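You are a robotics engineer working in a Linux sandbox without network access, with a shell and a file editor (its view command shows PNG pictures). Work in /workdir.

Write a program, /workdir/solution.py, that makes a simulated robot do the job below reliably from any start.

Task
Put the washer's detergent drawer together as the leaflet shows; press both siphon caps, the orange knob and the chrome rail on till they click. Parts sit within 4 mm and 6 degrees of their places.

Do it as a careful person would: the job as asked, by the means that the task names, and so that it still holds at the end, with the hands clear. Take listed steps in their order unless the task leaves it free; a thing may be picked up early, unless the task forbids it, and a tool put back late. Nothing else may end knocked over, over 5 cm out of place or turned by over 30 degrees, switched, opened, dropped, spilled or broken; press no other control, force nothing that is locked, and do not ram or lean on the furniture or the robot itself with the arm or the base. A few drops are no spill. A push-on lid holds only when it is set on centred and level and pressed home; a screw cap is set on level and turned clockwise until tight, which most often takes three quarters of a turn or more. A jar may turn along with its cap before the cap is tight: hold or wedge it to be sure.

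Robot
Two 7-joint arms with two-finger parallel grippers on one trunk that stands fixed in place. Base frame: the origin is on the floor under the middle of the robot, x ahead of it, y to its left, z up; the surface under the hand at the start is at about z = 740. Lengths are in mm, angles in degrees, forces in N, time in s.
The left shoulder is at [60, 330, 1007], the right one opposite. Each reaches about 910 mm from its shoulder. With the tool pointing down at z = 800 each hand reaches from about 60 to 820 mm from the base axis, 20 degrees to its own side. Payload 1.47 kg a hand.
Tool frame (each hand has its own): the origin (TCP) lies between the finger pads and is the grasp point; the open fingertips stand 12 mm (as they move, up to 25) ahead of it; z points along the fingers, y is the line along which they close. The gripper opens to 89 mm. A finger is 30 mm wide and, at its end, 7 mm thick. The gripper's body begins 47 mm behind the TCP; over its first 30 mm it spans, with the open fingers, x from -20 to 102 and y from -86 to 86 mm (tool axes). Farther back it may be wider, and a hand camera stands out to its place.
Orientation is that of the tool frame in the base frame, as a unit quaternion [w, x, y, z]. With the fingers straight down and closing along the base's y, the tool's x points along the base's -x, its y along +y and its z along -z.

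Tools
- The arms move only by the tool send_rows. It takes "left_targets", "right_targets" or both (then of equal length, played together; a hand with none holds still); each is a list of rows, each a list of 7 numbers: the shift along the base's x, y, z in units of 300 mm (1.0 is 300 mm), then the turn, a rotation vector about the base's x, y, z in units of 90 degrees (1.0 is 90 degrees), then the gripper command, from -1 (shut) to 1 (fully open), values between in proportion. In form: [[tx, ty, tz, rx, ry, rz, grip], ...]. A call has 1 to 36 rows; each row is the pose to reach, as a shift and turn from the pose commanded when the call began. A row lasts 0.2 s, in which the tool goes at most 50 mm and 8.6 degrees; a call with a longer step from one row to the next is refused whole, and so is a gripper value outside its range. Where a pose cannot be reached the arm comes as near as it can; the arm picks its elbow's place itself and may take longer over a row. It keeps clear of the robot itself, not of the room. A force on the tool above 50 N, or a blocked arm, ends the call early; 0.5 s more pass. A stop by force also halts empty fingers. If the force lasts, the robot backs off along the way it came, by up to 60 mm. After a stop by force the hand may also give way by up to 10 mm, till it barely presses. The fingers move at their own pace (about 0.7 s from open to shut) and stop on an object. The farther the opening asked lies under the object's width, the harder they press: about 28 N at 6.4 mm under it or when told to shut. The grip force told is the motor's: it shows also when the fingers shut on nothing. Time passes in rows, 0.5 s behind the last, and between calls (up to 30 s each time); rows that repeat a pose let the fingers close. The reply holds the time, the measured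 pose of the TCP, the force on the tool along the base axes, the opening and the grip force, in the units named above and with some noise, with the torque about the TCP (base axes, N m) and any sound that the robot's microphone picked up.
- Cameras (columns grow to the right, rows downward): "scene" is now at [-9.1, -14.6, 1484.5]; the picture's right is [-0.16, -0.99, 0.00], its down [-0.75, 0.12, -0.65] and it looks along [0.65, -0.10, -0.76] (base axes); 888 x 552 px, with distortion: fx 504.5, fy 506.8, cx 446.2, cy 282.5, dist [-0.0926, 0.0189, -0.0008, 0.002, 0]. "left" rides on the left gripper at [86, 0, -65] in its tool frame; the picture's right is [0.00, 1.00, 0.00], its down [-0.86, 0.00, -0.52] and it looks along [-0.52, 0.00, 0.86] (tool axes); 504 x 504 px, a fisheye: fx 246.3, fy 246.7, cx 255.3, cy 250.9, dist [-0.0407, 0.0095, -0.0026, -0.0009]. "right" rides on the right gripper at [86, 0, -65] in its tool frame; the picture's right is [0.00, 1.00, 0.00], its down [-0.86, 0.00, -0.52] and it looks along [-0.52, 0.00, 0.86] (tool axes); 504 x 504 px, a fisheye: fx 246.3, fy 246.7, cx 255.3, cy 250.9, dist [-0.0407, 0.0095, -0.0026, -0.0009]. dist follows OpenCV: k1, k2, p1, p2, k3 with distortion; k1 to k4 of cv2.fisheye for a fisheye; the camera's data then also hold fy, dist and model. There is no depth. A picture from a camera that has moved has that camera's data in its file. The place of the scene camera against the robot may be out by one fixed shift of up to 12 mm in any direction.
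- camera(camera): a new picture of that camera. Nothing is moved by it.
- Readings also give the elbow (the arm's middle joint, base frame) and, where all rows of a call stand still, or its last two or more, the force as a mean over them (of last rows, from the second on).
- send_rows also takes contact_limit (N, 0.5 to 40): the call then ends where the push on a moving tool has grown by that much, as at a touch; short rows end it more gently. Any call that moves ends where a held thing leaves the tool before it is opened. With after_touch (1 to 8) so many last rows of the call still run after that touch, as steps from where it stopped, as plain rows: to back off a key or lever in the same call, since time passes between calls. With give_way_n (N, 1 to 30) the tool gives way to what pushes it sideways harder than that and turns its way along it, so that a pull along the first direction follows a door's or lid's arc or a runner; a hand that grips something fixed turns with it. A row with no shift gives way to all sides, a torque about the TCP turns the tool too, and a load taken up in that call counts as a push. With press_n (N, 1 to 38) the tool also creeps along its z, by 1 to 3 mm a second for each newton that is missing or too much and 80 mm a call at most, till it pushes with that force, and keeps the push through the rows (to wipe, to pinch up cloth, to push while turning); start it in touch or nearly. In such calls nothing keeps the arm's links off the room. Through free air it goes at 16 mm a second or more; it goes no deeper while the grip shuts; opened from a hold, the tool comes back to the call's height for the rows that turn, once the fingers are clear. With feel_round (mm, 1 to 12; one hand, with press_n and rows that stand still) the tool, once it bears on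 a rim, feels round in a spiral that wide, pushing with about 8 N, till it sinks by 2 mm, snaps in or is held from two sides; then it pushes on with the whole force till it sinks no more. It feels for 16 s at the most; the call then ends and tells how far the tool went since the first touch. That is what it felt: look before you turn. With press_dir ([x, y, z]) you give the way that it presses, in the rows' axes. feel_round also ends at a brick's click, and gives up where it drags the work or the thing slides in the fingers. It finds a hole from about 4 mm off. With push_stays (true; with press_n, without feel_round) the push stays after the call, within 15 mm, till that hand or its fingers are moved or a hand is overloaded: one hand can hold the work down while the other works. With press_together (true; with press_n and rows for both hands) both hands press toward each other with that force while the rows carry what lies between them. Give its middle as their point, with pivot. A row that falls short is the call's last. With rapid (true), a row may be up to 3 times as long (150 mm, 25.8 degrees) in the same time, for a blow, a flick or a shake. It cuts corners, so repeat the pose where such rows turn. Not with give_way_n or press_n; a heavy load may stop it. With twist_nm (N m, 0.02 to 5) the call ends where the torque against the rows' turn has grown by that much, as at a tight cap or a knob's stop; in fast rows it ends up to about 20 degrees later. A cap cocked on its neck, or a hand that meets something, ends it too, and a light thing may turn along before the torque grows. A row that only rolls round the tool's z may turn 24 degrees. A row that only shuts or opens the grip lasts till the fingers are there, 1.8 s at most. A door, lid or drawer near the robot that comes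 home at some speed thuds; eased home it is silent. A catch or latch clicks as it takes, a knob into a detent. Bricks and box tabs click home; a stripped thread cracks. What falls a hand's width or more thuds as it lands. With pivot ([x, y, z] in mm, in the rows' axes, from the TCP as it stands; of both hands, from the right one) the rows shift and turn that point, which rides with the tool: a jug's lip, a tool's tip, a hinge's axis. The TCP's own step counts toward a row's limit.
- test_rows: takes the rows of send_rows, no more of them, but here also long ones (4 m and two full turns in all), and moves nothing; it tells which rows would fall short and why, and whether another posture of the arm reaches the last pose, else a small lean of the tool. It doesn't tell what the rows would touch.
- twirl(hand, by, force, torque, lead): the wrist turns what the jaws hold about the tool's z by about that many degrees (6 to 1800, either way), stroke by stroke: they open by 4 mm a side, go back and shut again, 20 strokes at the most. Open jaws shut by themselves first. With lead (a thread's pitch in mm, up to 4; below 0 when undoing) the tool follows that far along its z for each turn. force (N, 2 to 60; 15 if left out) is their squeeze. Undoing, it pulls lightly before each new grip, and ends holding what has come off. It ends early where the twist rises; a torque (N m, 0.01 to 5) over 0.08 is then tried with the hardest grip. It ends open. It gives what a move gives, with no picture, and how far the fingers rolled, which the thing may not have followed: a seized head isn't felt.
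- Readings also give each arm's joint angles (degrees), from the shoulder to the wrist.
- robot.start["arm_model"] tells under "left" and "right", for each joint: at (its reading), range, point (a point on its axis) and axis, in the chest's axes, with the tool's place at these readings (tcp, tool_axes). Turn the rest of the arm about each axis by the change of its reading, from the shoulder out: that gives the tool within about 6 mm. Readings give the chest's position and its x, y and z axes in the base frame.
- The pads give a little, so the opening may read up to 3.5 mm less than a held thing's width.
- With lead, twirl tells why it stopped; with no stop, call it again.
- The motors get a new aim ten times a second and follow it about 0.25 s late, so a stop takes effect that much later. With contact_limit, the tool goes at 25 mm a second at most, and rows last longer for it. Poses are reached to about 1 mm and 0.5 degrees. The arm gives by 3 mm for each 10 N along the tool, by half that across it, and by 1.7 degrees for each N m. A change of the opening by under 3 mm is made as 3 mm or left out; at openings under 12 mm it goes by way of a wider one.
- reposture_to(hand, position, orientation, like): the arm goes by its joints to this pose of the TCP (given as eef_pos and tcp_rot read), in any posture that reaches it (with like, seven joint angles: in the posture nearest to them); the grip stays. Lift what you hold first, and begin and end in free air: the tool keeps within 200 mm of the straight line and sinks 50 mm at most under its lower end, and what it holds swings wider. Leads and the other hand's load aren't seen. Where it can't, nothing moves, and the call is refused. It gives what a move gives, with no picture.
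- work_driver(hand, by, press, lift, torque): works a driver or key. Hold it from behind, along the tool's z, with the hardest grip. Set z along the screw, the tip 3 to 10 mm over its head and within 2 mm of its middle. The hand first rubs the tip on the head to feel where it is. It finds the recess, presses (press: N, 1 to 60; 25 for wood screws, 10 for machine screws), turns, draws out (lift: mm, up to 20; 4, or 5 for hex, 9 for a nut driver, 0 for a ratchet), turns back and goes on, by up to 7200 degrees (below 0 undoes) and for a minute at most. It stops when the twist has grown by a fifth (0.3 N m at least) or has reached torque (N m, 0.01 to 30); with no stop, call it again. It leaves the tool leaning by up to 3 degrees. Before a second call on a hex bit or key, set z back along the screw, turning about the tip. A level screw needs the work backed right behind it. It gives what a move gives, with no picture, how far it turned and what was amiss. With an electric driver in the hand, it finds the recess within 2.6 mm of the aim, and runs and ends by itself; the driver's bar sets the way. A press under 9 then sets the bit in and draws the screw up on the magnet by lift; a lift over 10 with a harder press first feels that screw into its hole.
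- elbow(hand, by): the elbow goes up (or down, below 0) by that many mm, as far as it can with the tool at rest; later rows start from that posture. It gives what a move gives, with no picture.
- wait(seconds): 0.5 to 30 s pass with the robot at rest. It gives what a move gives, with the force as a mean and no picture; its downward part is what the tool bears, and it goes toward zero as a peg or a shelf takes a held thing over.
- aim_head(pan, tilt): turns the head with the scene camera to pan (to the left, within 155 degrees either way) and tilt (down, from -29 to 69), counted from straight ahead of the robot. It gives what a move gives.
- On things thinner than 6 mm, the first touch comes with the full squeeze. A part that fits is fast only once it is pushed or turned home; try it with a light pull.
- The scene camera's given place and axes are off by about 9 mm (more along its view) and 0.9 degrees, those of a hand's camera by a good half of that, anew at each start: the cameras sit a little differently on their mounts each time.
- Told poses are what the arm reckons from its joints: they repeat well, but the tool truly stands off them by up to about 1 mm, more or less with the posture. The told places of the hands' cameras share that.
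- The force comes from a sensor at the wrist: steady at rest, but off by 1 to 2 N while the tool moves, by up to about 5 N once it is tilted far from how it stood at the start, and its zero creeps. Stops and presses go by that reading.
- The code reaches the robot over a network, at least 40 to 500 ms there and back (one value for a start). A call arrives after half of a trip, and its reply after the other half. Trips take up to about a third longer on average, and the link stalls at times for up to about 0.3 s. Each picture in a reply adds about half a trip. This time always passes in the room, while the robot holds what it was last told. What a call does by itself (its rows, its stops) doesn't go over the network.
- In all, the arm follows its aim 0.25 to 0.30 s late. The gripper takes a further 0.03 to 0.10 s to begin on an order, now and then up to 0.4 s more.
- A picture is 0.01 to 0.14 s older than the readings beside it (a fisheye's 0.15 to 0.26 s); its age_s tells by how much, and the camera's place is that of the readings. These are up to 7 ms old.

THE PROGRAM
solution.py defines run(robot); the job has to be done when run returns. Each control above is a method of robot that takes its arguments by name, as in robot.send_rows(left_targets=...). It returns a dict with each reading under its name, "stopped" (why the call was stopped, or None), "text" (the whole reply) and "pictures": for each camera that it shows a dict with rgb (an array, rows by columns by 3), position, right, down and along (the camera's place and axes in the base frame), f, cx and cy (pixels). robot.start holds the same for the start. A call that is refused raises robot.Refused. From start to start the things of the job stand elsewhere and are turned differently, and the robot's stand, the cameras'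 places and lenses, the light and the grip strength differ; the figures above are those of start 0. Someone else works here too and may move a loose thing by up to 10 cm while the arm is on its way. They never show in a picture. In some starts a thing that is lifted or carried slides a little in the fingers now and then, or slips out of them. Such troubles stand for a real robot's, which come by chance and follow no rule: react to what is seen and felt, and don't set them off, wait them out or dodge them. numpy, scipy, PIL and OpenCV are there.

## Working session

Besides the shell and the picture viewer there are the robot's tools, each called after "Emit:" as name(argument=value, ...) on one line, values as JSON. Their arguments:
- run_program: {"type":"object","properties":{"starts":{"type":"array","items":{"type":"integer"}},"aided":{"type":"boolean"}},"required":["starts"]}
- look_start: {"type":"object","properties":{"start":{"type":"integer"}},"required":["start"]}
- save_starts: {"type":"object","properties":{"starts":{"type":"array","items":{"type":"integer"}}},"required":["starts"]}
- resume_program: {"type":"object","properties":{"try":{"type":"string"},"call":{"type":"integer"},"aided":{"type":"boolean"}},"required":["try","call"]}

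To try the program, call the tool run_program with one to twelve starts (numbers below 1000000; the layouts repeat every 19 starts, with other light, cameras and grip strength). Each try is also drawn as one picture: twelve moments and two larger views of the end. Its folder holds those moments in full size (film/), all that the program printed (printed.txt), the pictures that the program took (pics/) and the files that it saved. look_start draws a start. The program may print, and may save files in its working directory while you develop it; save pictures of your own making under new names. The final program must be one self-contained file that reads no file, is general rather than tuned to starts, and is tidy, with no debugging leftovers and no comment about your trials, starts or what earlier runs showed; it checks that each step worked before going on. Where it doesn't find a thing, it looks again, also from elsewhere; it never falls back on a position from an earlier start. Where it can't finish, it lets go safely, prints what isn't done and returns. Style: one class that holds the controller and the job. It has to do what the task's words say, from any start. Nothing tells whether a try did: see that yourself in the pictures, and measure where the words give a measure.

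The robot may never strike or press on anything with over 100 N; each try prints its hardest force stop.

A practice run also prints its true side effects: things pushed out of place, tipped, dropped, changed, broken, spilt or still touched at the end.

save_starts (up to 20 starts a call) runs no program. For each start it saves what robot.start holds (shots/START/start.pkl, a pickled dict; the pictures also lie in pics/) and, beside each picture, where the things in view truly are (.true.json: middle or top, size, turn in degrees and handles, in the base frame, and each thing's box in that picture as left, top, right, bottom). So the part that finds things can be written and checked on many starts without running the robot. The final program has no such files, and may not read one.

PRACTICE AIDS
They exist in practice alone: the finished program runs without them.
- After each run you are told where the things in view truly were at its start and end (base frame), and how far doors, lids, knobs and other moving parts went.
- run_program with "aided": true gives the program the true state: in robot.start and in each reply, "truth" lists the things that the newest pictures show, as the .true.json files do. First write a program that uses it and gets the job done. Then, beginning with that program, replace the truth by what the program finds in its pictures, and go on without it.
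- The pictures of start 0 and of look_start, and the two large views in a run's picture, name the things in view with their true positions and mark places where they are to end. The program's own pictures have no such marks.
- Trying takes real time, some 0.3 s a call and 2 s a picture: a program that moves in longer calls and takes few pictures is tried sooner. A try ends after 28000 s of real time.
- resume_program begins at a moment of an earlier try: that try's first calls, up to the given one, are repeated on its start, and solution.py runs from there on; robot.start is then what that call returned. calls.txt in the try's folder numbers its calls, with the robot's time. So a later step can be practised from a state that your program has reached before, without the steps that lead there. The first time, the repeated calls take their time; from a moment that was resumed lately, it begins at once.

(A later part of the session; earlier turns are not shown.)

```bash
cd /workdir && sed -n 288,596p src/4_job.py
```

```text
        last = [self.at[name]] if name in self.at else []
        if name in self.fallen:
            return best_fit(self.fits(name, last, [view], spread))
        found = best_fit(self.fits(name, both_ways(name, [self.settled(name, pose) for pose in last]), [view], spread))
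        if found.score < 0.7:
            guesses = both_ways(name, self.guesses(name, view, centre, [PARTS[name].rest]))
            found = best_fit([found, *self.fits(name, guesses, [view], spread)])
        return found

    def observe(self, view, centre, wanted):
        """Notes the loose things near the centre; returns how well the wanted part is seen."""
        side = "left" if centre[1] > 0 else "right"
        tray = f"{side} tray"
        found = best_fit(fit(tray, self.at[tray] @ level(0, 0, 0, turn), [view], (15, 15, 0.3, 0.2, 0.2, 5),
                             reaches=(25, 12, 6, 3, 2)) for turn in (0, 90))
        if found.score > 0.5:
            self.at[tray] = found.pose
        seen = 0.0
        for name, part in PARTS.items():
            near = length((self.middle(name) - centre)[:2]) < 200 if name in self.at else part.side == side
            if name == wanted or near and name not in (*self.fitted, "rail"):
                found = self.locate(name, view, centre)
                if found.score > (PLAUSIBLE - 0.15 * (name in self.fallen)):
                    self.at[name] = found.pose
                    seen = found.score if name == wanted else seen
        return seen

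    def look_down(self, centre, heading=0.0):
        hand = self.hand_for(centre)
        self.travel(hand, overlooking(hand, centre, 270, heading), gap=OPEN)
        return self.picture(hand)

    def find_resting(self, name, centre):
        """Looks for the part, resting as supplied; a doubtful find counts only if it shows from another side too."""
        for heading in (0, 35, -35):
            seen = self.observe(self.look_down(centre, heading), centre, name)
            if 0 < seen < SURE:
                place = self.middle(name)
                seen = self.observe(self.look_down(place - 40 * X, 0 if heading else 35), place, name)
                if seen and length(self.middle(name) - place) < 6:
                    return True
            if seen >= SURE:
                return True
        return False

    def sightings(self, name, view, centre):
        """The places near the centre at which something like the part shows."""
        if name in COLOURS:
            return [patch.spot for patch in self.patches(name, view, centre) if length(patch.spot - centre) < 220]
        found = best_fit(self.fits(name, self.guesses(name, view, centre, FALLS[name]), [view], LOOSE))
        return [moved(found.pose, SHAPES[name].centre)] if found.score > 0.45 else []

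    def examine(self, name, spot):
        """Looks at the spot from above and from three sides; returns whether the part lies there, in whatever way."""
        views, hand = [self.look_down(spot)], self.hand_for(spot)
        self.observe(views[0], spot, None)
        for heading in bearing(spot - SHOULDER[hand]) + np.array([110, 0, -110]):
            with suppress(Setback):
                self.travel(hand, self.above(hand, looking_at(spot, 240, heading)))
            views.append(self.picture(hand))
        if name in COLOURS:
            patches = [patch for view in views for patch in self.patches(name, view, spot)[:1]
                       if length(patch.spot - spot) < 80]
            guesses = tumbled_guesses(name, patches) if len(patches) > 1 else []
        else:
            guesses = self.guesses(name, views[0], spot, FALLS[name])
        found = best_fit(self.fits(name, guesses, views, LOOSE, reaches=(14, 8, 5, 3, 2, 2)))
        if found.score > 0.45:
            alike = self.fits(name, look_alikes(name, found.pose), views, LOOSE)
            self.at[name] = self.likeliest(name, [found, *alike], views).pose
        return found.score > 0.45

    def search(self, name):
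        """Looks for the part where it should be, and then all over the table."""
        likely = self.middle(name) if name in self.at else self.at[f"{PARTS[name].side} tray"][:3, 3]
        if name not in self.fallen and self.find_resting(name, likely):
            return
        self.fallen.add(name)
        self.at.pop(name, None)
        sweep = [self.bench + (x, y, 0) for x, y in product((-20, 150, 320), range(-540, 400, 180))]
        examined = []
        for centre in sorted([likely, *sweep], key=lambda spot: length(spot - likely)):
            for spot in self.sightings(name, self.look_down(centre), centre):
                if all(length(spot - other) > 30 for other in examined):
                    examined.append(spot)
                    if self.examine(name, spot):
                        return
        if self.can_tip():
            self.tip_out(name)
        raise Setback(f"the {name} is not to be seen")

    def find_in_hand(self, views):
        """Measures how the held part has slid or swung between the flat pads; returns whether it was made out."""
        hand, name, held, _ = self.held
        tool, found = self.tool(hand), best_fit([])

        def fit_from(guess, slide=4.0):
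            return fit(name, guess, views, (4, 1, slide, 0.04, 3, 0.04), self.planes(), axes=tool[:3, :3])

        for slide, swing in product((0, 9), (0, 12, -12)):
            if found.score < 0.7:
                other = fit_from(tool @ nudged(held, np.r_[Z * slide, Y * swing], Z * 15))
                found = other if other.score > found.score + 0.05 else found
        if found.score < 0.33:
            return False
        if held[2, 2] < -0.95 and length((found.pose - tool @ held)[:3, 3]) < 2.5:
            # It has not slid, so the grasp from above tells its height better than the pictures do.
            found = fit_from(tool @ held, slide=0.05)
        if name == "panel":
            found = self.likeliest(name, [found, fit_from(look_alikes(name, found.pose)[1])], views)
        self.held = self.held._replace(pose=inverse(tool) @ found.pose)
        return True

    # ------------------------------------------------------------ getting ready

    def look_around(self):
        """Finds the shell, the trays, and a place to work at within easy reach of both hands."""
        for hand in HANDS:
            self.reset_arm(hand)
        view = self.survey()
        for side in HANDS:
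            self.at[f"{side} tray"] = self.find_large(f"{side} tray", view, (620, 260 * SIDE[side]), (200, 200)).pose
        self.bench = self.find_bench(view)

    def find_bench(self, view):
        """The nearest place at which the finished drawer has bare table all round it."""
        image, valid, grid = from_above(view, (450, 0), (300, 500), self.table, 5)
        shell = cv2.dilate(outline_mask(view, [moved(self.at["shell"], SHAPES["shell"].corners)]), np.ones((9, 9)))
        white = np.median(pixels_of("shell", self.at["shell"], view), axis=0)
        bare = valid & (length(chroma(image) - chroma(white) - WOOD, axis=-1) < 0.17)
        taken = np.float32(~bare & (sample(shell, project(view, grid)) == 0))
        taken = cv2.blur(cv2.morphologyEx(taken, cv2.MORPH_OPEN, np.ones((3, 3))), (63, 51), anchor=(34, 19))
        return grid.reshape(-1, 3)[np.argmin(20000 * taken + length((grid[..., :2] - (430, 0)) * (1, 3), axis=-1))]

    @contextmanager
    def shell_in_hand(self, hand, wall):
        """Takes the shell by the wall under the fingers; afterward lowers it onto the table and lets go."""
        self.move(hand, self.tips_at(wall + Z * 36), pace=20)
        if self.touch(hand, Z * -36, 6, pace=4):
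            raise Setback("the fingers landed on the shell")
        self.grip(hand, 0)
        held = inverse(self.tool(hand)) @ self.at["shell"]
        try:
            yield self.tool(hand)
        finally:
            self.touch(hand, Z * -45, 4, pace=4)
            self.set_shell(self.tool(hand) @ held)
            self.grip(hand, 24)

    def bring_shell(self):
        """Sets the shell down at the place of work, its front toward the right hand."""
        hand = self.hand_for(self.middle("shell"))
        for _ in range(4):
            view = self.find_shell(hand)
            if self.on_bench():
                return
            far = stretch(hand, self.tips_at(CROSS_WALL)) > REACH - 10
            wall = min(END_WALLS, key=lambda wall: moved(self.at["shell"], wall)[0]) if far else CROSS_WALL
            self.travel(hand, self.tips_at(wall + Z * 45), gap=24)
            self.align(hand, [view, self.picture(hand)])
            with self.shell_in_hand(hand, wall) as tool:
                if far:
                    self.move(hand, shifted(tool, Z * 3 - X * 110), pace=12)
                else:
                    goal = shifted(level(*self.bench) @ inverse(self.at["shell"]) @ tool, Z * 35)
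                    self.move(hand, shifted(tool, Z * 35), pace=12)
                    self.move(hand, frame(goal[:3, 3], tool[:3, :3]), pace=CARRY)
                    self.move(hand, goal)
        raise Setback("the shell does not stay at the place of work")

    def feel_table(self):
        """Takes the table's height from a light touch on the shell's walls."""
        hand = self.hand_near("shell")
        self.travel(hand, self.tips_at(WALL_JOINT + Z * 14), gap=0)
        if not self.touch(hand, Z * -26, 3):
            raise Setback("the shell is not under the fingers")
        self.table = self.tool(hand)[2, 3] - fingertip(0) - WALL_JOINT[2]
        self.set_shell(self.at["shell"])

    def calibrate(self, hand):
        """Takes views of the shell from all round, to learn the hand's camera by them."""
        self.park(OTHER[hand])
        views = []
        for heading, pitch, aside in ((-90, 0, (60, 0)), (-30, 31, (-30, -70)), (30, -10, (-30, 70)), (90, 0, (60, 0))):
            self.travel(hand, looking_at(moved(self.at["shell"], (*aside, 50)), 220, heading, pitch), gap=OPEN)
            views.append(self.picture(hand))
        self.align(hand, views)
        self.white[hand] = np.median(np.vstack([pixels_of("shell", self.at["shell"], view) for view in views]), axis=0)

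    def align(self, hand, views):
        """Finds the shell's place and the camera's seat on its mount together, from views from different sides."""
        guesses = [shifted(self.at["shell"], step) for step in product((0, 9, -9), repeat=3)]
        singles = [first_sure(fit("shell", guess, [view], (15, 15, 15, 2, 2, 5), reaches=(16, 8, 5, 3, 2))
                              for guess in guesses) for view in views]
        matches = [single.matches[0] for single in singles]
        guess = level(*singles[0].pose[:2, 3], self.table, bearing(singles[0].pose[:3, 0]))

        def state(x):
            return nudged(guess, x[:6], guess[:3, 3]), frame(x[6:9], spin(x[9:]))

        def residuals(x):
            shell, mount = state(x)
            return np.concatenate([misses(view._replace(pose=view.pose @ mount), shell, match)
                                   for view, match in zip(views, matches)])

        x = np.zeros(12)
        for scale in (10, 2, 0.6):
            x = solve(residuals, x, np.array([30, 30, 0.03, 0.02, 0.02, 5, 5, 5, 10, 1, 1, 1]),
                      np.concatenate([match.weights for match in matches]), scale)
        if min(single.score for single in singles) < 0.5 or np.mean(np.abs(residuals(x)) < 1) < 0.7:
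            raise Setback("the views of the shell do not agree")
        shell, change = state(x)
        self.set_shell(shell)
        self.mount[hand] = self.mount[hand] @ change

    def set_up(self):
        """Brings the empty shell to the place of work, and learns the table's height and both hand cameras by it."""
        self.bring_shell()
        self.feel_table()
        first = self.hand_near("shell")
        for hand in (first, OTHER[first]):
            self.calibrate(hand)

    # ------------------------------------------------------------ taking a part

    def release_height(self, name, held, width):
        """How far above its seat the fingers still have room to let go of the part; None if nowhere."""
        return next((early for early in range(0, PARTS[name].early + 1, 2) if self.room(
            shifted(self.seat(name), Z * early) @ inverse(held), width + 5, ["shell", *self.fitted]) > 1), None)

    def can_put_in(self, hand, name, held, width):
        """Whether a part so held can be set in its seat without leaning toward the other hand."""
        tool = self.seat(name) @ inverse(held)
        return (placeable(held) and stretch(hand, tool) < REACH - 20 and tool[1, 2] * SIDE[hand] < 0.3
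                and self.release_height(name, held, width) is not None)

    def passing(self, giver, name, held, width):
        """How the other hand best takes a part that is held so; None if its fingers find no room."""
        for grasp in sorted(takings(giver, name, held), key=lambda grasp: grasp.cost):
            opening = min(grasp.width + 18, OPEN)
            if (apart(grasp.tool, grasp.width, width) > 2.5
                    and all(apart(grasp.tool @ frame(Z * -back), opening, width) > 1.2 for back in (0, 15, 45))
                    and all(apart(shifted(grasp.tool, Z * back), grasp.width, width + 16) > 1.2 for back in (0, 15, 45))
                    and (grasp.then == "put down" or self.can_put_in(grasp.hand, name, grasp.held, grasp.width))):
                return grasp._replace(opening=opening)
        return None

    def opening_for(self, name, grasp):
        """An opening with which the fingers get to the grasp; None if there is none, or if it failed before."""
        tool, around = grasp.tool, [other for other in self.at if other != name]
        if self.room(tool, grasp.width, around) < 1.2 or any(
                length((tool - missed)[:3, 3]) < 5 and length(spin_vector(tool @ inverse(missed))) < 10
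                for missed in self.missed):
            return None
        return next((gap for gap in (min(grasp.width + 18, OPEN), grasp.width + 10) if all(
            self.room(tool @ frame(Z * -back), gap, self.at) > 1.2 for back in (0, 12, 30, 60))), None)

    def choose_grasp(self, name, hands):
        """The easiest grasp that keeps the fingers off everything else, there and in what follows; or None."""
        follows = {"put in": self.can_put_in, "hand over": self.passing, "put down": lambda *_: True}
        options = [grasp for hand in hands for grasp in grasps(name, hand, self.at[name], self.tool(hand))]
        dead_ends = set()
        for grasp in sorted(options, key=lambda grasp: grasp.cost):
            place, sequel = rough(grasp.tool), (grasp.then, grasp.hand, rough(grasp.held))
            if place in dead_ends or sequel in dead_ends:
                continue
            opening = self.opening_for(name, grasp)
            if opening and follows[grasp.then](grasp.hand, name, grasp.held, grasp.width):
                return grasp._replace(opening=opening)
            dead_ends.add(sequel if opening else place)
        return None

    def drag(self, name):
        """Presses on the part with shut fingers and draws it to where there is most room round it."""
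        corners, around = moved(self.at[name], SHAPES[name].corners), [other for other in self.at if other != name]
        top = np.append(self.middle(name)[:2], corners[:, 2].max())
        hand = self.hand_for(top)
        ahead = bearing(top - SHOULDER[hand])
        taken = [faces for other in around for solid, faces in zip(self.solids([other]), planes_at(
            self.at[other], SHAPES[other].planes)) if solid[:, 2].max() > corners[:, 2].min() + 3]

        def freedom(tool, shift):
            return (min(3, *(self.room(shifted(tool, shift * share), 0, around) for share in (0, 0.5, 1))),
                    sum(clearance(corners + shift * share, taken).min() for share in (0.25, 0.5, 1)))

        tools = [frame(top + Z * fingertip(0), tool_axes(ahead + turn)) for turn in (0, 45, -45, 90)]
        tool, shift = max(product(tools, lathe([(45, 0)], step=30)), key=lambda way: freedom(*way))
        self.travel(hand, shifted(tool, Z * 10), gap=0)
        self.touch(hand, Z * -25, 3)
        self.send(hand, [shifted(self.tool(hand), shift * max(n, 0) / 10) for n in range(-4, 11)], press_n=5)
        self.at[name] = shifted(self.at[name], shift)
        self.fallen.add(name)
        self.missed.clear()

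    def can_tip(self):
        return all(PARTS[name].snaps for name in self.fitted)

    def tip_out(self, name):
        """Tips the shell over the bare table beside its place, so that the part rolls out of its channel."""
        hand, spot = "right", self.bench + (-20, -180, 0)
        tipped = [frame(spot, tool_axes(-90, -pitch)) for pitch in (0, 90, 105, 115, 128)]
        tipped = [shifted(pose, Z * max(self.table + 20 - moved(pose, gripper(0).corners)[:, 2].min(), 150))
                  for pose in tipped]
        self.park(OTHER[hand])
        self.straighten(hand)
        self.travel(hand, self.tips_at(CROSS_WALL + Z * 45), gap=24)
        with self.shell_in_hand(hand, CROSS_WALL) as tool:
            self.at[name] = shifted(resting(name, PARTS[name].rest), spot + (60, -60, 0))
            self.missed.clear()
```

```bash
cd /workdir && cat dev/tipk.py; cat dev/hook.py; cat runs/029_start6/log.txt | cut -c1-200 | head -80
```

```text
from fake import *
st=pickle.load(open('/workdir/shots/0/start.pkl','rb'))
for bx,by in ((300,0),(330,-25),(380,10),(440,0),(440,20)):
    bot=Bot(st); j=Fake(bot); bot.job=j; j.hits=set(); j.world={}
    for h in HANDS: j.reset_arm(h)
    j.bench=np.array([bx,by,740.]); j.at={'left tray':level(bx+260,250,740),'right tray':level(bx+260,-290,740)}; j.set_shell(level(*j.bench))
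    mv=j.move; rows=[]
    def move(h,g,*a,**k):
        mv(h,g,*a,**k); rows.append((posture(j.tool(h)).round().tolist(),bot.q[h].round().tolist(),kin2.fk(h,bot.q[h])[2:]))
    j.move=move
    try: j.tip_out('blue cap')
    except Setback as e: print('SETBACK',e)
    print(bx,by,'min J6',round(bot.min6),'margin',round(bot.marg),bot.wm[2])
    if bx in (300,440) and not by:
        for r in rows[3:]: print('  ',*r[:2])
"dev wrapper: logs calls, keeps overlays of fits, saves the state at checkpoints, can force drops"
from dv import *
import main,time,traceback,os
LOG=[]
_fit=main.fit
def fit_logged(name,guess,views,*a,**k):
    f=_fit(name,guess,views,*a,**k); LOG.append((name,views,f)); del LOG[:-30]; return f
main.fit=fit_logged
class Spy:
    def __init__(s,r,n=0): s.r=r; s.n=n; s.Refused=r.Refused; s.start=r.start; s.t=r.start['time']
    def __getattr__(s,k):
        def call(**kw):
            out=getattr(s.r,k)(**kw); s.n+=1; s.t=out.get('time',s.t)
            txt=' | '.join(l for l in out['text'].split('\n') if l and not l.startswith(('time','left_','right_','chest','head pan','left joints','right joints','stops so far')))
            if k!='camera' and txt and ('changed by as much' not in txt[:160] or 'heard' in txt): print(f'  [{s.n} t={s.t}]',txt[:22] if 'changed by as much' in txt else txt[:200]+str(out.get('left_joint angles') if 'left_targets' in kw else out.get('right_joint angles'))*('reach' in txt))
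            return out
        return call
def dump(f,d):
    d=dict(d); d['views']=[tuple(v._replace(rgb=cv2.imencode('.png',v.rgb)[1])) for v in d['views']]; pickle.dump(d,open(f,'wb'))
def r1(a): return np.round(np.asarray(a,float),1)
class Dev(DrawerAssembly):
    sh=(); wanted=None; now=None; drops=(); drop_rows=(2,9); rng=np.random.default_rng()
    def save(s,tag):
        pickle.dump({k:v for k,v in s.__dict__.items() if k not in('robot','reading')},open(f'state_{s.robot.n}.pkl','wb')); print(f'== {tag}: call {s.robot.n} t={s.robot.t} real={time.time()-T0:.0f} cpu={time.process_time():.0f}')
    def crops(s,name,views,f,tag,size=220):
        out=[]
        for v,m in zip(views,f.matches):
            im=draw(v,name,f.pose,m,size=size); cv2.putText(im,f'{s.robot.n} {tag} {f.score:.2f}',(2,12),0,.4,(0,255,255),1); out.append(cv2.copyMakeBorder(im,0,max(0,size-im.shape[0]),0,max(0,size-im.shape[1]),0))
        return out
    def examine(s,name,spot):
        del LOG[:]; ok=super().examine(name,spot); L=[l for l in LOG if l[0]==name and len(l[1])>1]
        print(f'  {s.robot.n} examine',name,r1(spot),ok,[round(float(l[2].score),2) for l in L][-8:],ok and f'{r1(s.middle(name))} x{r1(s.at[name][:3,0])} z{r1(s.at[name][:3,2])}')
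        if L:
            l=min(L,key=lambda l:length(l[2].pose-s.at[name]) if ok else -l[2].score); CROPS.extend(s.crops(name,l[1],l[2],'exam')); dump(f'exam_{s.robot.n}.pkl',dict(views=l[1],name=name,spot=spot,at=dict(s.at),fitted=list(s.fitted),table=s.table))
        return ok
    def choose_grasp(s,name,hands):
        t=time.process_time(); g=super().choose_grasp(name,hands)
        if g and len(hands)>1: print(f'  {s.robot.n} grasp',name,g.hand,g.then,round(g.cost),r1(posture(g.tool)),g.width,g.opening,f'cpu {time.process_time()-t:.1f}')
        return g
    drags=()
    def take(s,name):
        if name in s.drags and name in s.fallen: s.drags=[n for n in s.drags if n!=name]; s.drag(name); raise Setback('forced drag')
        super().take(name)
    def drag(s,name):
        a=s.middle(name); super().drag(name); print(f'  {s.robot.n} drag',name,r1(a),r1(s.middle(name)-a),[r1(s.reading[f'{h}_force']) for h in HANDS])
    def hand_over(s,g):
        print(f'  {s.robot.n} hand_over',g.then,g.width,g.opening); super().hand_over(g)
    def put_down(s):
        if s.held: print(f'  {s.robot.n} put_down',s.held.name)
        super().put_down()
    def observe(s,view,centre,wanted):
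        s.wanted=wanted; return super().observe(view,centre,wanted)
    def locate(s,name,view,centre):
        f=super().locate(name,view,centre)
        if name==s.wanted:
            print(f'  {s.robot.n} locate',name,round(f.score,2),None if f.pose is None else f'{r1(moved(f.pose,SHAPES[name].centre))} x{bearing(f.pose[:3,0]):.0f} z{bearing(f.pose[:3,2]):.0f} tilt{angle_between(f.pose[:3,2],Z):.0f}')
            if f.pose is not None and (f.score<.7 or name in s.fallen): CROPS.extend(s.crops(name,[view],f,'loc'))
        return f
    def find_large(s,name,*a):
        f=super().find_large(name,*a); print(f'  {s.robot.n} large',name,round(f.score,2),r1(f.pose[:3,3]),round(bearing(f.pose[:3,0]))); return f
    def refit_shell(s,views,covers=()):
        b=s.at['shell']
        try: super().refit_shell(views,covers)
        finally: s.sh=(round(float(LOG[-1][2].score),2),r1((s.at['shell']-b)[:2,3]))
        if len(views)==1 and (s.sh[0]<.7 or length(s.sh[1])>2): print(f'  {s.robot.n} refit',*s.sh)
    def find_in_hand(s,views):
        n=s.held.name; b=s.held.pose; del LOG[:]
        dump(f'meas_{s.robot.n}.pkl',dict(views=views,held=tuple(s.held),tool=s.tool(s.held.hand),at=dict(s.at),fitted=list(s.fitted)))
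        try: return super().find_in_hand(views)
        finally:
            f=min([l[2] for l in LOG if l[0]==n],key=lambda f:length(f.pose-s.held_pose()) if s.held else -f.score); CROPS.extend(s.crops(n,views,f,'hand'))
            d=inverse(s.seat(n))@f.pose
            print(f'  {s.robot.n} hand {n} {f.score:.2f} shell',*s.sh,'off',r1(d[:3,3]),r1(spin_vector(d)),'slid',r1((s.held.pose-b)[:3,3]) if s.held else None)
    def align(s,hand,views):
        super().align(hand,views); print('  cal',hand,show(s.mount[hand]),show(s.at['shell']))
    def inspect(s):
        del LOG[:]; s.save('inspect')
        try: super().inspect()
        finally:
            for n,views,f in LOG:
                if n in PARTS and len(views)==2:
                    d=inverse(s.seat(n))@f.pose; print(f'  inspect {n} {f.score:.2f}',r1(d[:3,3]),r1(spin_vector(d))); CROPS.extend(s.crops(n,views,f,'insp'))
    def close_on(s,hand,name,tool,held,width):
        try: super().close_on(hand,name,tool,held,width)
        finally: print(f'  {s.robot.n} close',name,hand,r1(posture(tool)),width,s.gap(hand),*(['short',r1((inverse(s.tool(hand))@tool)[:3,3])] if not s.holding(hand) else []))
    def release(s,margin):
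        if margin<10: d=inverse(s.seat(s.held.name))@s.held_pose(); print(f'  {s.robot.n} release',r1(d[:3,3]))
        super().release(margin)
    def touch(s,hand,shift,force,pace=2):
        t=super().touch(hand,shift,force,pace)
        if force==12 and s.held: print(f'  {s.robot.n} down',t,r1((inverse(s.seat(s.held.name))@s.held_pose())[:3,3]))
        elif s.opening[hand]==0 and not s.held: print(f'  {s.robot.n} touch',force,t,round(s.tool(hand)[2,3]-fingertip(0)-s.table,1),r1(s.reading[f'{hand}_force']))
        return t
    def send(s,hand,poses,**o):
        if s.holding(hand) and s.held.name in s.drops and length((poses[-1]-s.tool(hand))[:2,3])>100:
            s.drops=list(s.drops); s.drops.remove(s.held.name); k=min(int(s.rng.integers(*s.drop_rows)),len(poses)-2); start=s.tool(hand)
            rows=[np.r_[(p-start)[:3,3]/300,spin_vector(p@inverse(start))/90,2*(s.opening[hand] if i<k-2 else min(89,s.held.width+8))/OPEN-1].tolist() for i,p in enumerate(poses[:k+1])]
            s.reading=s.robot.send_rows(**{f'{hand}_targets':rows}); print('  forced drop at row',k,r1(s.tool(hand)[:3,3]))
            poses=[s.tool(hand)]*3; o={}
        super().send(hand,poses,**o)
    def tip_out(s,name):
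        print(f'  {s.robot.n} tip_out',name); super().tip_out(name)
    late=(); aimed=False
    def put_in(s):
        hand,name=s.held[:2]
        if name in s.late:
            s.late=list(s.late); s.late.remove(name); s.park(OTHER[hand]); s.rise(hand)
            goal=s.above(hand,s.over_seat(PARTS[name].entry)); left=s.rng.uniform(0,90)
            if s.aimed: left=0; goal=shifted(goal,(moved(s.at['shell'],(s.rng.choice([52,52,3,-50]),s.rng.uniform(15,85),0))-s.seat(name)[:3,3])*[1,1,0])
            poses=path(hand,s.tool(hand),goal,CARRY)
            k=max(7,min(i for i,p in enumerate(poses) if length((p-goal)[:2,3])<=left+.1)); s.move(hand,poses[k-7]); start=s.tool(hand); poses=poses[k-6:k+1]
            rows=[np.r_[(p-start)[:3,3]/300,spin_vector(p@inverse(start))/90,2*(s.opening[hand] if i<4 else min(89,s.held.width+8))/OPEN-1].tolist() for i,p in enumerate(poses)]
            s.reading=s.robot.send_rows(**{f'{hand}_targets':rows}); print('  forced drop, left',round(left),r1(s.tool(hand)[:3,3]))
            s.send(hand,[s.tool(hand)]*3)
        super().put_in()
    def fit_part(s,name):
        if s.now!=name: s.now=name; s.save(name)
        return super().fit_part(name)
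CROPS=[]; T0=time.time()
def finish():
    for k in range(0,len(CROPS),40): sheet(f'fits{k//40}.png',[CROPS[i:i+8] for i in range(k,min(k+40,len(CROPS)),8)])
def start(robot,state=None):
    n=int(state.split('_')[-1][:-4]) if state else 0
    j=Dev(Spy(robot,n))
    if state: j.__dict__.update(pickle.load(open(state,'rb')))
    return j
def go(robot,parts=None,drops=(),state=None):
    j=start(robot,state); j.drops=drops; real=sys.stdout; sys.stdout=open('log.txt','w',buffering=1)
    try:
        if parts is None: j.run()
        else:
            if not state: j.persist(j.look_around); j.persist(j.set_up)
            for n in parts:
                try: j.persist(j.fit_part,n)
                except Setback as e:
                    print('FAILED',n,e)
                    if j.held: j.put_down()
                    break
            j.stand_back()
    except Exception: traceback.print_exc(file=sys.stdout)
    finish(); print(f'end t={j.robot.t} real={time.time()-T0:.0f} cpu={time.process_time():.0f}'); sys.stdout.close(); sys.stdout=real
    print(*[l.strip()[:110] for l in open('log.txt') if re.search('Setback|Error|Not done|together|FAILED',l)][-8:],sep='\n')
  6 large shell 0.95 [550.9  -5.3 740. ] 83
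  6 large left tray 0.68 [581.2 244.4 740. ] 90
  6 large right tray 0.71 [ 610.  -272.2  740. ] 7
  8 large shell 0.92 [562.8 -16.  740. ] 82
  cal right [-3.07 -4.47 -3.67  0.07  0.13  0.22] [567.92 -13.79 740.     0.     0.    82.06]
  18 touch 4 True 30.0 [-0.3 -0.4 -2.8]
  22 large shell 0.89 [309.8   0.8 740. ] 0
  25 touch 3 True 50.4 [-0.2 -0.2  0.3]
  cal right [-2.17 -5.3  -3.69 -0.12 -0.05  0.14] [310.65   1.12 740.4    0.     0.     0.07]
  cal left [  2.26   2.87 -11.     0.25   0.07   0.55] [309.46   0.66 740.4    0.     0.     0.09]
== blue cap: call 44 t=96.1 real=96 cpu=9
  46 locate blue cap 0.96 [520.8 204.3 757.4] x-53 z-53 tilt82
  46 grasp blue cap left hand over 150 [510.9 217.4 774.5 -52.8  -9.6  -7.3] 19 29 cpu 0.2
  49 locate blue cap 0.96 [520.8 204.3 757.9] x-54 z-55 tilt86
  52 close blue cap left [512.7 215.7 776.  -54.9   0.   -0. ] 19 18.5
  53 hand_over put in 26 44
  58 hand blue cap 0.64 shell off [224.4 -63.8  90.6] [ 38.9 -31.   87.7] slid [0.5 0.6 0.1]
  61 hand blue cap 0.56 shell off [224.3 -63.6  90.5] [ 39.3 -31.3  87.6] slid [-0.2  0.  -0.1]
  64 close blue cap right [542.8 -44.8 885.2 -47.   44.7   6.2] 26 26.0
  forced drop, left 0 [313.4  22.3 896.9]
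Setback: the blue cap slipped out of the fingers.
  75 large shell 0.9 [310.    1.2 740.4] 0
  88 examine blue cap [315.7  58.3 770.4] False [] False
  99 examine blue cap [369.   84.  770.4] False [0.28, 0.29, 0.29, 0.28, 0.3, 0.3, 0.31, 0.29] False
  123 examine blue cap [ 569.  -328.3  770.4] False [] False
  [129 t=264.2] left hand out of reach, approached as far as the arm can: row 5 (row 5: joint 2, 4 at its end (1 is at the shoulder); short by 26.0 mm and 4.0 degrees)[-4.9, -115.3, -38.8, 181.0, -36.
Setback: the left hand does not reach that far.
  135 large shell 0.91 [309.8   1.3 740.4] 0
  146 examine blue cap [664.7 194.5 770.4] False [] False
  158 examine blue cap [671.3 159.  770.4] False [] False
  172 examine blue cap [348.7  80.2 770.4] False [0.36, 0.36, 0.36, 0.37, 0.34, 0.35, 0.35, 0.35] False
  188 examine blue cap [314.4  59.7 770.4] False [] False
  205 examine blue cap [ 575.  -339.4  770.4] False [] False
  213 examine blue cap [ 843.3 -139.1  770.4] False [] False
  227 examine blue cap [ 819.8 -349.1  770.4] False [] False
  239 tip_out blue cap
  256 touch 4 True 54.9 [-0.3 -0.2 -1.7]
Setback: the blue cap is not to be seen.
  263 large shell 0.88 [313.5  -2.4 740.4] 0
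  275 examine blue cap [ 355.  -126.9  770.4] False [] False
  287 examine blue cap [ 568.6 -328.   770.4] False [] False
  302 examine blue cap [320.4  56.5 770.4] False [] False
  316 examine blue cap [ 842.9 -139.5  770.4] False [] False
  326 examine blue cap [ 819.7 -349.2  770.4] False [] False
  336 examine blue cap [ 163.5 -565.8  770.4] False [] False
  347 examine blue cap [ 564.9 -360.9  770.4] False [] False
  365 examine blue cap [671.3 162.5 770.4] False [] False
  [370 t=751.4] left hand out of reach, approached as far as the arm can: row 5 (row 5: joint 2, 4 at its end (1 is at the shoulder); short by 27.0 mm and 4.0 degrees)[-7.5, -115.6, -39.0, 181.0, -35.
Setback: the left hand does not reach that far.
  376 large shell 0.85 [312.9  -2.5 740.4] 0
  387 examine blue cap [665.  193.9 770.4] False [] False
  397 examine blue cap [678.4 163.  770.4] False [] False
  420 examine blue cap [317.2  60.8 770.4] False [] False
  437 examine blue cap [ 575.  -337.8  770.4] False [] False
  445 examine blue cap [ 843.2 -139.2  770.4] False [] False
  459 examine blue cap [ 820.6 -349.   770.4] False [] False
  471 tip_out blue cap
  488 touch 4 True 47.3 [ 0.1 -0.3 -1.9]
Setback: the blue cap is not to be seen.
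  495 large shell 0.89 [317.   -7.2 740.4] 0
  507 examine blue cap [ 352.8 -132.2  770.4] False [] False
  519 examine blue cap [ 568.4 -327.6  770.4] False [] False
  534 examine blue cap [324.2  52.2 770.4] False [] False
  548 examine blue cap [ 843.  -139.2  770.4] False [] False
  558 examine blue cap [ 819.3 -349.3  770.4] False [] False
  570 examine blue cap [ 564.7 -360.9  770.4] False [] False
  588 examine blue cap [671.1 182.5 770.4] False [] False
  [593 t=1200.1] left hand out of reach, approached as far as the arm can: row 5 (row 5: joint 2, 4 at its end (1 is at the shoulder); short by 28.0 mm and 4.0 degrees)[-7.4, -116.1, -38.8, 181.2, -35
Setback: the left hand does not reach that far.
FAILED blue cap 
end t=1207.8 real=1046 cpu=46
```

```bash
cd /workdir && ls runs/029_start5 runs/029_start5/film | head -60; cat runs/029_start5/log.txt | cut -c1-160 | head -50; cat src/3_hand.py
```

```text
runs/029_start5:
calls.txt
exam_167.pkl
exam_90.pkl
film
film.png
fits0.png
log.txt
meas_104.pkl
meas_107.pkl
meas_135.pkl
meas_138.pkl
meas_57.pkl
meas_60.pkl
pics
printed.txt
solution.py
state_117.pkl
state_43.pkl

runs/029_start5/film:
00_0s.png
01_35s.png
02_79s.png
03_132s.png
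04_190s.png
05_272s.png
06_434s.png
07_601s.png
08_784s.png
09_919s.png
10_1077s.png
11_1238s.png
  6 large shell 0.96 [695.1 -49.6 740. ] -90
  6 large left tray 0.58 [709.7 201.4 740. ] 101
  6 large right tray 0.67 [ 740.2 -333.   740. ] 86
  8 large shell 0.98 [693.9 -69.5 740. ] -91
  cal right [-5.07 -2.32  3.54 -0.06  0.87  0.13] [695.89 -68.   740.    -0.    -0.   -90.61]
  18 touch 4 True 29.5 [ 0.2  0.  -2.3]
  22 large shell 0.98 [431.3  -0.5 740. ] 0
  25 touch 3 True 50.0 [0.1 0.1 0.6]
  cal right [-4.36 -2.69  3.37 -0.16  0.68  0.09] [431.32  -0.34 740.     0.     0.    -0.18]
  cal left [-2.14 -3.28  0.16  0.08 -0.27 -0.16] [429.36  -1.79 740.     0.     0.    -0.51]
== blue cap: call 43 t=103.8 real=100 cpu=9
  45 locate blue cap 0.85 [642.3 108.5 756.8] x57 z59 tilt85
  45 grasp blue cap left hand over 161 [635.1  96.6 771.6  58.6  -0.   -0. ] 19 29 cpu 0.3
  48 locate blue cap 0.97 [643.1 108.8 756.1] x67 z59 tilt84
  51 close blue cap left [635.8  96.9 773.7  58.8  -0.   -0. ] 19 17.9
  52 hand_over put in 26 44
  57 hand blue cap 0.49 shell off [ 165.7 -121.8   92. ] [ 34.4 -25.8  90.4] slid [ 2.   0.2 -0.2]
  60 hand blue cap 0.43 shell off [ 165.5 -121.5   91.3] [ 34.2 -25.7  90.5] slid [-0.6 -0.   0.3]
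  63 close blue cap right [ 603.8 -101.4  890.5  -46.2   37.7    6.5] 26 26.3
  forced drop, left 0 [379.9  16.9 895. ]
Setback: the blue cap slipped out of the fingers.
  75 large shell 0.99 [431.6   0.2 740. ] 0
  90 examine blue cap [379.2   5.1 770. ] True [0.74, 0.8, 0.75, 0.77, 0.78, 0.78, 0.78, 0.76] [379.4   5.7 771.9] x[-1.   0.3 -0. ] z[0. 0. 1.]
  90 grasp blue cap right put in -23 [379.4   5.9 804.9   2.   -0.4  -0. ] 26 44 cpu 0.9
  95 locate blue cap 0.77 [381.2   7.2 771.6] x169 z2 tilt2
  98 close blue cap right [381.8   7.2 804.6   8.9   0.2   0. ] 26 26.0
  104 hand blue cap 0.60 shell 0.63 [-0.4 -0.8] off [ 1.9  0.2 83.5] [-0.3 -1.8  0.5] slid [1.1 0.2 0. ]
  107 hand blue cap 0.57 shell 0.67 [-0.2 -0.1] off [-0.1  0.1 44.1] [ 0.1  0.1 -0.2] slid [-0.5 -0.1 -0. ]
  [109 t=253.9] heard: snap | stopped 
  109 down True [-0.1  1.2  1.4]
  109 release [-0.1  1.2  1.4]
  116 touch 4 True 66.1 [0.  0.4 0.8]
== pink cap: call 117 t=267.3 real=258 cpu=16
  123 locate pink cap 0.86 [628.  175.9 757.8] x143 z147 tilt89
  123 grasp pink cap left hand over 142 [639.7 168.3 773.8 -33.   -0.    0. ] 19 37 cpu 0.1
  126 locate pink cap 0.9 [629.  175.5 758.2] x157 z147 tilt89
  129 close pink cap left [640.8 168.  773.9 -32.6   0.   -0. ] 19 17.9
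  130 hand_over put in 26 44
  135 hand pink cap 0.59 shell 0.99 [0.2 0.7] off [ 119.7 -120.3  101.1] [ 30.9 -39.4  82.7] slid [ 1.7  0.6 -0.3]
  138 hand pink cap 0.51 shell 0.99 [0.2 0.7] off [ 120.  -120.6  102.2] [ 31.7 -40.3  82.5] slid [-0.9  0.5 -0.7]
  141 close pink cap right [ 597.5 -104.4  895.4    7.7   46.2   -6.5] 26 26.0
  forced drop, left 0 [483.3  72.9 895.6]
Setback: the pink cap slipped out of the fingers.
  152 large shell 0.99 [431.1   0.6 740. ] 0
  167 examine pink cap [478.8  75.4 770. ] True [0.71, 0.29, 0.27, 0.33, 0.71, 0.48, 0.46, 0.7] [483.3  77.2 771.9] x[-0.8  0.  -0.5] z[-0.5  0.1  0.8]
  167 tip_out pink cap
  [179 t=415.1] heard: thud
  184 touch 4 True 54.4 [-0.4  0.4 -2.7]
Setback: the pink cap had to be tipped out of the shell.
  191 large shell 0.97 [431.3  -3.8 740. ] 0
# ---------------------------------------------------------------- the hands

HANDS = ("left", "right")
SIDE = {"left": 1, "right": -1}
OTHER = {"left": "right", "right": "left"}
SHOULDER = {hand: np.array([60, 330 * SIDE[hand], 1007]) for hand in HANDS}
PARKED = {hand: np.array([420.0, 380 * SIDE[hand], 1000]) for hand in HANDS}
OPEN = 89.0
REACH = 642.0  # from the shoulder to the wrist
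TWIST = 125.0  # the wrist's turn to either side
HOVER = 55.0  # from here the last look is taken before a grasp
# How far the fingers may lean in a grasp, and how far toward one edge of their pads they then take the part.
LEANS = ((0, 0), (12, 1.5), (-12, -1.5), (24, 3), (-24, -3), (0, 6), (0, -6))
DEPTHS = (9, 6, 3, 1.5)  # how far the fingertips may go past the middle of a grip
DOWN = np.diag([1.0, -1.0, -1.0])
CAMERA = frame((86, 0, -65), spin(Y * -31.2) @ spin(Z * 90))


def tool_axes(heading=0.0, pitch=0.0, roll=0.0):
    """Fingers down with the camera toward the heading; pitch leans them toward the camera's side."""
    return spin(Z * heading) @ spin(X * roll) @ spin(Y * -pitch) @ DOWN


def looking_at(point, distance, heading=0.0, pitch=0.0):
    """The tool pose that has the point in the middle of the hand's picture."""
    axes = tool_axes(heading, pitch)
    return frame(point - axes @ moved(CAMERA, Z * distance), axes)


def fingertip(gap):
    """How far the fingers end ahead of the TCP at this opening."""
    return np.interp(gap, (0, 12, 26, 46, 70, 89), (24.3, 25.2, 25.0, 23.3, 18.6, 12.2))


def gripper_solids(gap):
    tip, inner = fingertip(gap), gap / 2
    finger = [box((-15, 15), (inner, inner + 7), (tip - 11, tip)),
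              box((-15, 15), (inner, inner + 12.5), (tip - 40, tip - 11)),
              np.vstack([box((-13, 13), (inner, inner + 14), (tip - 40,)), box((-13, 13), (6, 45), (-50, -95)),
                         box((-13, 13), (inner + 44,), (tip - 68, tip - 77))])]
    return finger + [solid * [1, -1, 1] for solid in finger] + [box((-27, 27), (-50, 50), (-200, -46))]


@cache
def gripper(gap):
    return shape(*gripper_solids(gap), box((62, 104), (-16, 16), (-90, -47)), box((-45, 62), (-45, 45), (-280, -100)),
                 spacing=4)


def stretch(hand, pose):
    """The least distance from the shoulder at which the wrist can stand for this tool pose."""
    x, y, z = moved(inverse(pose), SHOULDER[hand])
    return np.hypot(np.hypot(x, y) - 76, z + 247)


def overlooking(hand, point, distance, heading=0.0, pitches=(31, 20, 40, 10, 0, 50)):
    """The first of these views of the point for which the arm is neither stretched nor folded."""
    poses = [looking_at(point, distance, heading, pitch) for pitch in pitches]
    return min(poses, key=lambda pose: max(abs(stretch(hand, pose) - 460), 160))


def inward(hand, pose):
    return unit((SHOULDER[hand] - pose[:3, 3]) * [1, 1, 0])


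def posture(pose, ahead=0.0):
    """Place, heading and lean of the tool, with the heading within half a turn of ahead."""
    upright = pose[:3, :3] @ DOWN
    heading = 2 * bearing(Rotation.from_matrix(upright).as_quat()[[3, 2]])
    return np.r_[pose[:3, 3], ahead + wrap(heading - ahead), spin_vector(upright @ spin(Z * -heading))[:2]]


def path(hand, start, end, pace):
    """Poses at most pace mm apart that set off and arrive gently and spare the wrist its dead zone."""
    ahead = bearing((start + end)[:3, 3] / 2 - SHOULDER[hand])
    first, last = posture(start, ahead), posture(end, ahead)
    change = last - first
    rows = max(length(change[:3]) / pace, length(change[3:]) / 7.5)
    count = int(rows) + (3 if rows > 1 and pace > 10 else 1)
    from_ends = np.minimum(np.arange(count) + 1, count - np.arange(count))
    speeds = np.minimum(from_ends / 2.5, 1) if pace > 10 else np.ones(count)
    steps = first + np.outer(np.cumsum(speeds) / speeds.sum(), change)
    return [frame(step[:3], spin([*step[4:], 0]) @ spin(Z * step[3]) @ DOWN) for step in steps]


# ---------------------------------------------------------------- the parts, in the order of the leaflet

# side: that of its tray and of the hand it is meant for. supplied: how it is turned there, resting by the turn rest.
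# seat: its place in the shell. entry: the height at which its underside hangs clear of the shell.
# early: how far above its seat it may be let go. top: where it is pressed.
# grips: (cost, middle, closing direction, width); those from the side or from below leave its top to the other hand.
Part = namedtuple("Part", "side supplied rest seat entry early top snaps grips from_side from_below", defaults=((), ()))
Grasp = namedtuple("Grasp", "cost hand tool width held then opening", defaults=(0,))
Hold = namedtuple("Hold", "hand name pose width")


def cap(x):
    stem = [(0, (0, 0, 13), Y, 19)]
    return Part("left", None, Y * 86, (x, 60, 12), 56, 12, (0, 0, 54.3), True,
                [(0, (0, 0, 44), Y, 26), (30, (0, 0, 27), Z, 54)], stem, stem)


def plate(x, y, width):
    return Part("left", -90, X * 0, (x, y, 4), 57, 16, (0, 0, 62), False,
                [(0, (0, 0, 53), Y, 12), (12, (0, 0, 56), X, 26), (30, (0, 0, 36), X, width), (30, (0, 0, 31), Z, 61)],
                [(0, (0, 0, 31), X, width), *[(20, (edge * (width / 2 - 6), 0, 22), Y, 3.5) for edge in (1, -1)]],
                [(0, (0, 0, 10), X, width)])


INSERT_BASE = [(0, (0, 0, 16), Y, 60), (0, (0, 0, 16), X, 46)]
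PARTS = {
    "blue cap": cap(3.2),
    "pink cap": cap(52.6),
    "gate": plate(-49.5, -5, 53),
    "divider": plate(52.7, 12, 47.5),
    "insert": Part("right", -90, X * 0, (52.7, -65, 4), 57, 16, (0, 29, 58), False,
                   [(0, (0, 0, 54), Y, 60), (5, (0, 0, 54), X, 46), (30, (0, 0, 29), Z, 58)], INSERT_BASE, INSERT_BASE),
    "cover": Part("right", 0, X * 0, (3.2, -53, 42), 58, 2, (0, 0, 25), False,
                  [(0, (0, 0, 19), Y, 30), (5, (0, 0, 19), X, 14)], (), [(0, (0, 0, 9), X, 48)]),
    "knob": Part("left", None, X * 0, (-49.5, 76.5, 50), 65, 2, (0, 0, 16.3), True,
                 [(0, (0, 0, 10), unit(Y - X), 24), (30, (0, 0, 8), Z, 16)],
                 [(0, (0, 0, -10), unit(Y - X), 24)], [(0, (0, 0, 3.5), unit(Y - X), 24)]),
    "panel": Part("right", -90, X * 0, (0, -116.4, 4), 56, 16, (0, 0, 77), False,
                  [(0, (0, 0, 63), Y, 13.5)], [(0, (end * 68, 0, 34.5), Z, 69) for end in (1, -1)]),
    "rail": Part("right", -90, X * 0, (0, -116, 74), 88, 0, (0, 0, 15), True,
                 [(0, (0, 0, 8), Y, 22), *[(30, (end * 36, 0, 8), Y, 22) for end in (1, -1)]],
                 [(0, (end * 36, 0, 7), Z, 14.5) for end in (1, -1)],
                 [(0, (end * 36, 0, 6), Y, 22) for end in (1, -1)]),
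}


def resting(name, turn):
    """The part turned so, with its middle over the origin and its lowest point on the level plane."""
    model, pose = SHAPES[name], frame(axes=spin(turn))
    pose = shifted(pose, -moved(pose, model.centre))
    return shifted(pose, -Z * moved(pose, model.corners)[:, 2].min())


def symmetries(name):
    """The turns about its own axis that leave the part as it is."""
    return range(0, 360, 20 if name in ROUND else 360 if name == "panel" else 180)


def equivalents(name, pose):
    """The poses that the part may be taken to have, each with a cost: it is best kept the way round it came."""
    part, turns = PARTS[name], symmetries(name)
    if name in ROUND and abs(pose[2, 2]) < 0.8:
        turns = [bearing(pose[2, :2]) - bearing(part.grips[0][2]) + turn for turn in (90, -90)]
    poses = [pose @ level(0, 0, 0, turn) for turn in turns]
    keep = len(turns) == 2 and pose[2, 2] > 0.8
    return [(100 * (keep and abs(wrap(bearing(pose[:3, 0]) - part.supplied)) > 90), pose) for pose in poses]


def placeable(held):
    """Whether the wrist can hold a part upright over the shell, given its pose in the tool frame."""
    return held[2, 2] < -0.68 and abs(posture(inverse(held))[3]) < 100


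def grasps(name, hand, pose, now):
    """Every way of taking the part that the arm reaches, with its cost from the tool's present pose."""
    part, found = PARTS[name], []
    low_grips = () if pose[2, 2] > 0.75 else part.from_side if pose[2, 2] > -0.7 else part.from_below
    grips = [(False, *grip) for grip in part.grips] + [(True, *grip) for grip in low_grips]
    rolls = (0, 3, -3, 6, -6, 9, -9) + ((20, -20) if name in ROUND and low_grips else ())
    for (toll, pose), (low, cost, middle, closing, width), side in product(equivalents(name, pose), grips, (1, -1)):
        middle, across = moved(pose, middle), side * pose[:3, :3] @ closing
        slant = np.degrees(np.arcsin(np.clip(across[2], -1, 1)))
        heading = bearing(across) + 90
        turn = abs(wrap(heading - bearing(middle - SHOULDER[hand])))
        if abs(slant) > 35 or turn > TWIST or SIDE[hand] * middle[1] < -140:
            continue
        for (pitch, edgewise), roll in product(LEANS, rolls):
            axes = tool_axes(heading, pitch, roll - slant)
            tool = frame(middle + axes @ (edgewise, 0, -fingertip(width)), axes)
            near, far = sorted(stretch(hand, tool @ frame(Z * -back)) for back in (0, HOVER))
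            if far > REACH:
                continue
            held = inverse(tool) @ nudged(pose, np.r_[0, 0, 0, turn_onto(across, axes[:, 1])], middle)
            effort = toll + cost + 4 * abs(edgewise) + 5 * min(abs(roll), 10) + 0.05 * turn + 0.5 * max(200 - near, 0)
            effort += 0.05 * length(spin_vector(tool @ inverse(now))) - 0.2 * SIDE[hand] * middle[1]
            options = [(effort + 400, "put down")]
            if low and held[2, 2] > -0.4:
                options.append((effort + 200, "hand over"))
            if placeable(held):
                facing, *lean = posture(inverse(held))[3:]
                options.append((effort + 0.1 * abs(facing) + 0.7 * length(lean), "put in"))
            found += [Grasp(total - 3 * depth, hand, tool @ frame(Z * depth), width, shifted(held, Z * -depth), then)
                      for (total, then), depth in product(options, DEPTHS)]
    return found


def apart(tool, gap, other_gap):
    """How far two grippers stay apart, the first at that pose in the frame of the other."""
    first, other = gripper(round(gap)), gripper(round(other_gap))
    return min(clearance(moved(tool, first.points), other.planes).min(),
               clearance(moved(inverse(tool), other.points), first.planes).min())


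def meeting_axes(giver, tool):
    """The giver's axes at which both hands lean alike toward each other; tool is the taker's, in the giver's frame."""
    lean = angle_between(Z, tool[:3, 2]) / 2 * SIDE[giver]
    aims = [tool_axes(roll=-lean)[:, 2], tool_axes(roll=lean)[:, 2], X]
    return Rotation.align_vectors(aims, [Z, tool[:3, 2], X], weights=(1, 1, 0.1))[0].as_matrix()


def takings(giver, name, held):
    """Every way for the other hand to take a held part by its top; the tool poses are in the giver's frame."""
    found = []
    for turn, (cost, middle, closing, width), side in product(symmetries(name), PARTS[name].grips, (1, -1)):
        if closing[2] == 0 and held[2, 2] > -0.4:
            heading = wrap(bearing(side * closing) - 90)
            grip = frame(middle + Z * fingertip(width), tool_axes(heading))
            tool = held @ level(0, 0, 0, turn) @ grip
            axes = meeting_axes(giver, tool)
            twists = [abs(posture(frame(axes=own))[3]) for own in (axes, axes @ tool[:3, :3])]
            if max(twists) < 110:
                effort = cost + 0.1 * sum(twists) + 0.1 * abs(heading)
                found += [Grasp(effort + toll - 3 * depth, OTHER[giver], tool @ frame(Z * depth), width,
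                                inverse(grip @ frame(Z * depth)), then)
                          for (toll, then), depth in product(((0, "put in"), (200, "put down")), DEPTHS)]
    return found
```

```bash
cd /workdir/dev && timeout 500 python3 tipk.py
```

```text
300 0 min J6 32 margin 8 [ 10. -42.  -9. 173.  49.  57.  62.]
   [303.0, -7.0, 829.0, -0.0, 0.0, -0.0] [17.0, 1.0, 36.0, 141.0, -1.0, 38.0, 54.0]
   [303.0, -7.0, 889.0, -0.0, 0.0, -0.0] [17.0, -8.0, 36.0, 138.0, 6.0, 49.0, 48.0]
   [280.0, -180.0, 890.0, -90.0, 0.0, -0.0] [4.0, -42.0, 30.0, 161.0, 23.0, 58.0, 105.0]
   [280.0, -180.0, 890.0, -90.0, 90.0, -0.0] [16.0, 11.0, -40.0, 161.0, 68.0, 100.0, 7.0]
   [280.0, -180.0, 892.0, -90.0, 105.0, 0.0] [9.0, 32.0, -31.0, 154.0, 69.0, 120.0, -7.0]
   [280.0, -180.0, 935.0, -90.0, 115.0, 0.0] [7.0, 32.0, -29.0, 153.0, 67.0, 128.0, -8.0]
   [280.0, -180.0, 981.0, -90.0, 128.0, 0.0] [5.0, 33.0, -24.0, 153.0, 67.0, 139.0, -11.0]
   [280.0, -180.0, 890.0, -90.0, 0.0, -0.0] [1.0, -43.0, 33.0, 161.0, 26.0, 59.0, 103.0]
   [303.0, -7.0, 889.0, -0.0, 0.0, -0.0] [13.0, -8.0, 40.0, 138.0, 7.0, 49.0, 48.0]
   [303.0, -7.0, 829.0, -0.0, 0.0, -0.0] [12.0, 1.0, 41.0, 141.0, -1.0, 38.0, 54.0]
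330 -25 min J6 32 margin 14 [  6. -35.  -6. 167.  43.  56.  64.]
380 10 min J6 36 margin 23 [ 15. -20. -11. 158.  56.  53.  55.]
440 0 min J6 39 margin 35 [ 12.  -9.  -6. 146.  50.  51.  61.]
   [443.0, -7.0, 829.0, -0.0, 0.0, -0.0] [20.0, 18.0, 21.0, 120.0, -9.0, 44.0, 47.0]
   [443.0, -7.0, 889.0, -0.0, 0.0, -0.0] [19.0, 12.0, 22.0, 117.0, -6.0, 52.0, 44.0]
   [420.0, -180.0, 890.0, -90.0, 0.0, -0.0] [9.0, -9.0, 13.0, 140.0, 3.0, 49.0, 110.0]
   [420.0, -180.0, 890.0, -90.0, 90.0, -0.0] [-1.0, 23.0, -16.0, 138.0, 77.0, 101.0, 18.0]
   [420.0, -180.0, 892.0, -90.0, 105.0, 0.0] [-6.0, 36.0, -12.0, 132.0, 79.0, 114.0, 11.0]
   [420.0, -180.0, 935.0, -90.0, 115.0, 0.0] [-8.0, 36.0, -9.0, 133.0, 81.0, 123.0, 12.0]
   [420.0, -180.0, 981.0, -90.0, 128.0, 0.0] [-10.0, 37.0, -5.0, 133.0, 85.0, 133.0, 13.0]
   [420.0, -180.0, 890.0, -90.0, 0.0, 0.0] [4.0, -10.0, 19.0, 140.0, 4.0, 49.0, 109.0]
   [443.0, -7.0, 889.0, -0.0, 0.0, -0.0] [14.0, 12.0, 28.0, 117.0, -7.0, 53.0, 45.0]
   [443.0, -7.0, 829.0, -0.0, 0.0, -0.0] [15.0, 18.0, 26.0, 120.0, -12.0, 44.0, 48.0]
440 20 min J6 40 margin 35 [ 14.  -9.  -5. 146.  52.  49.  62.]
```

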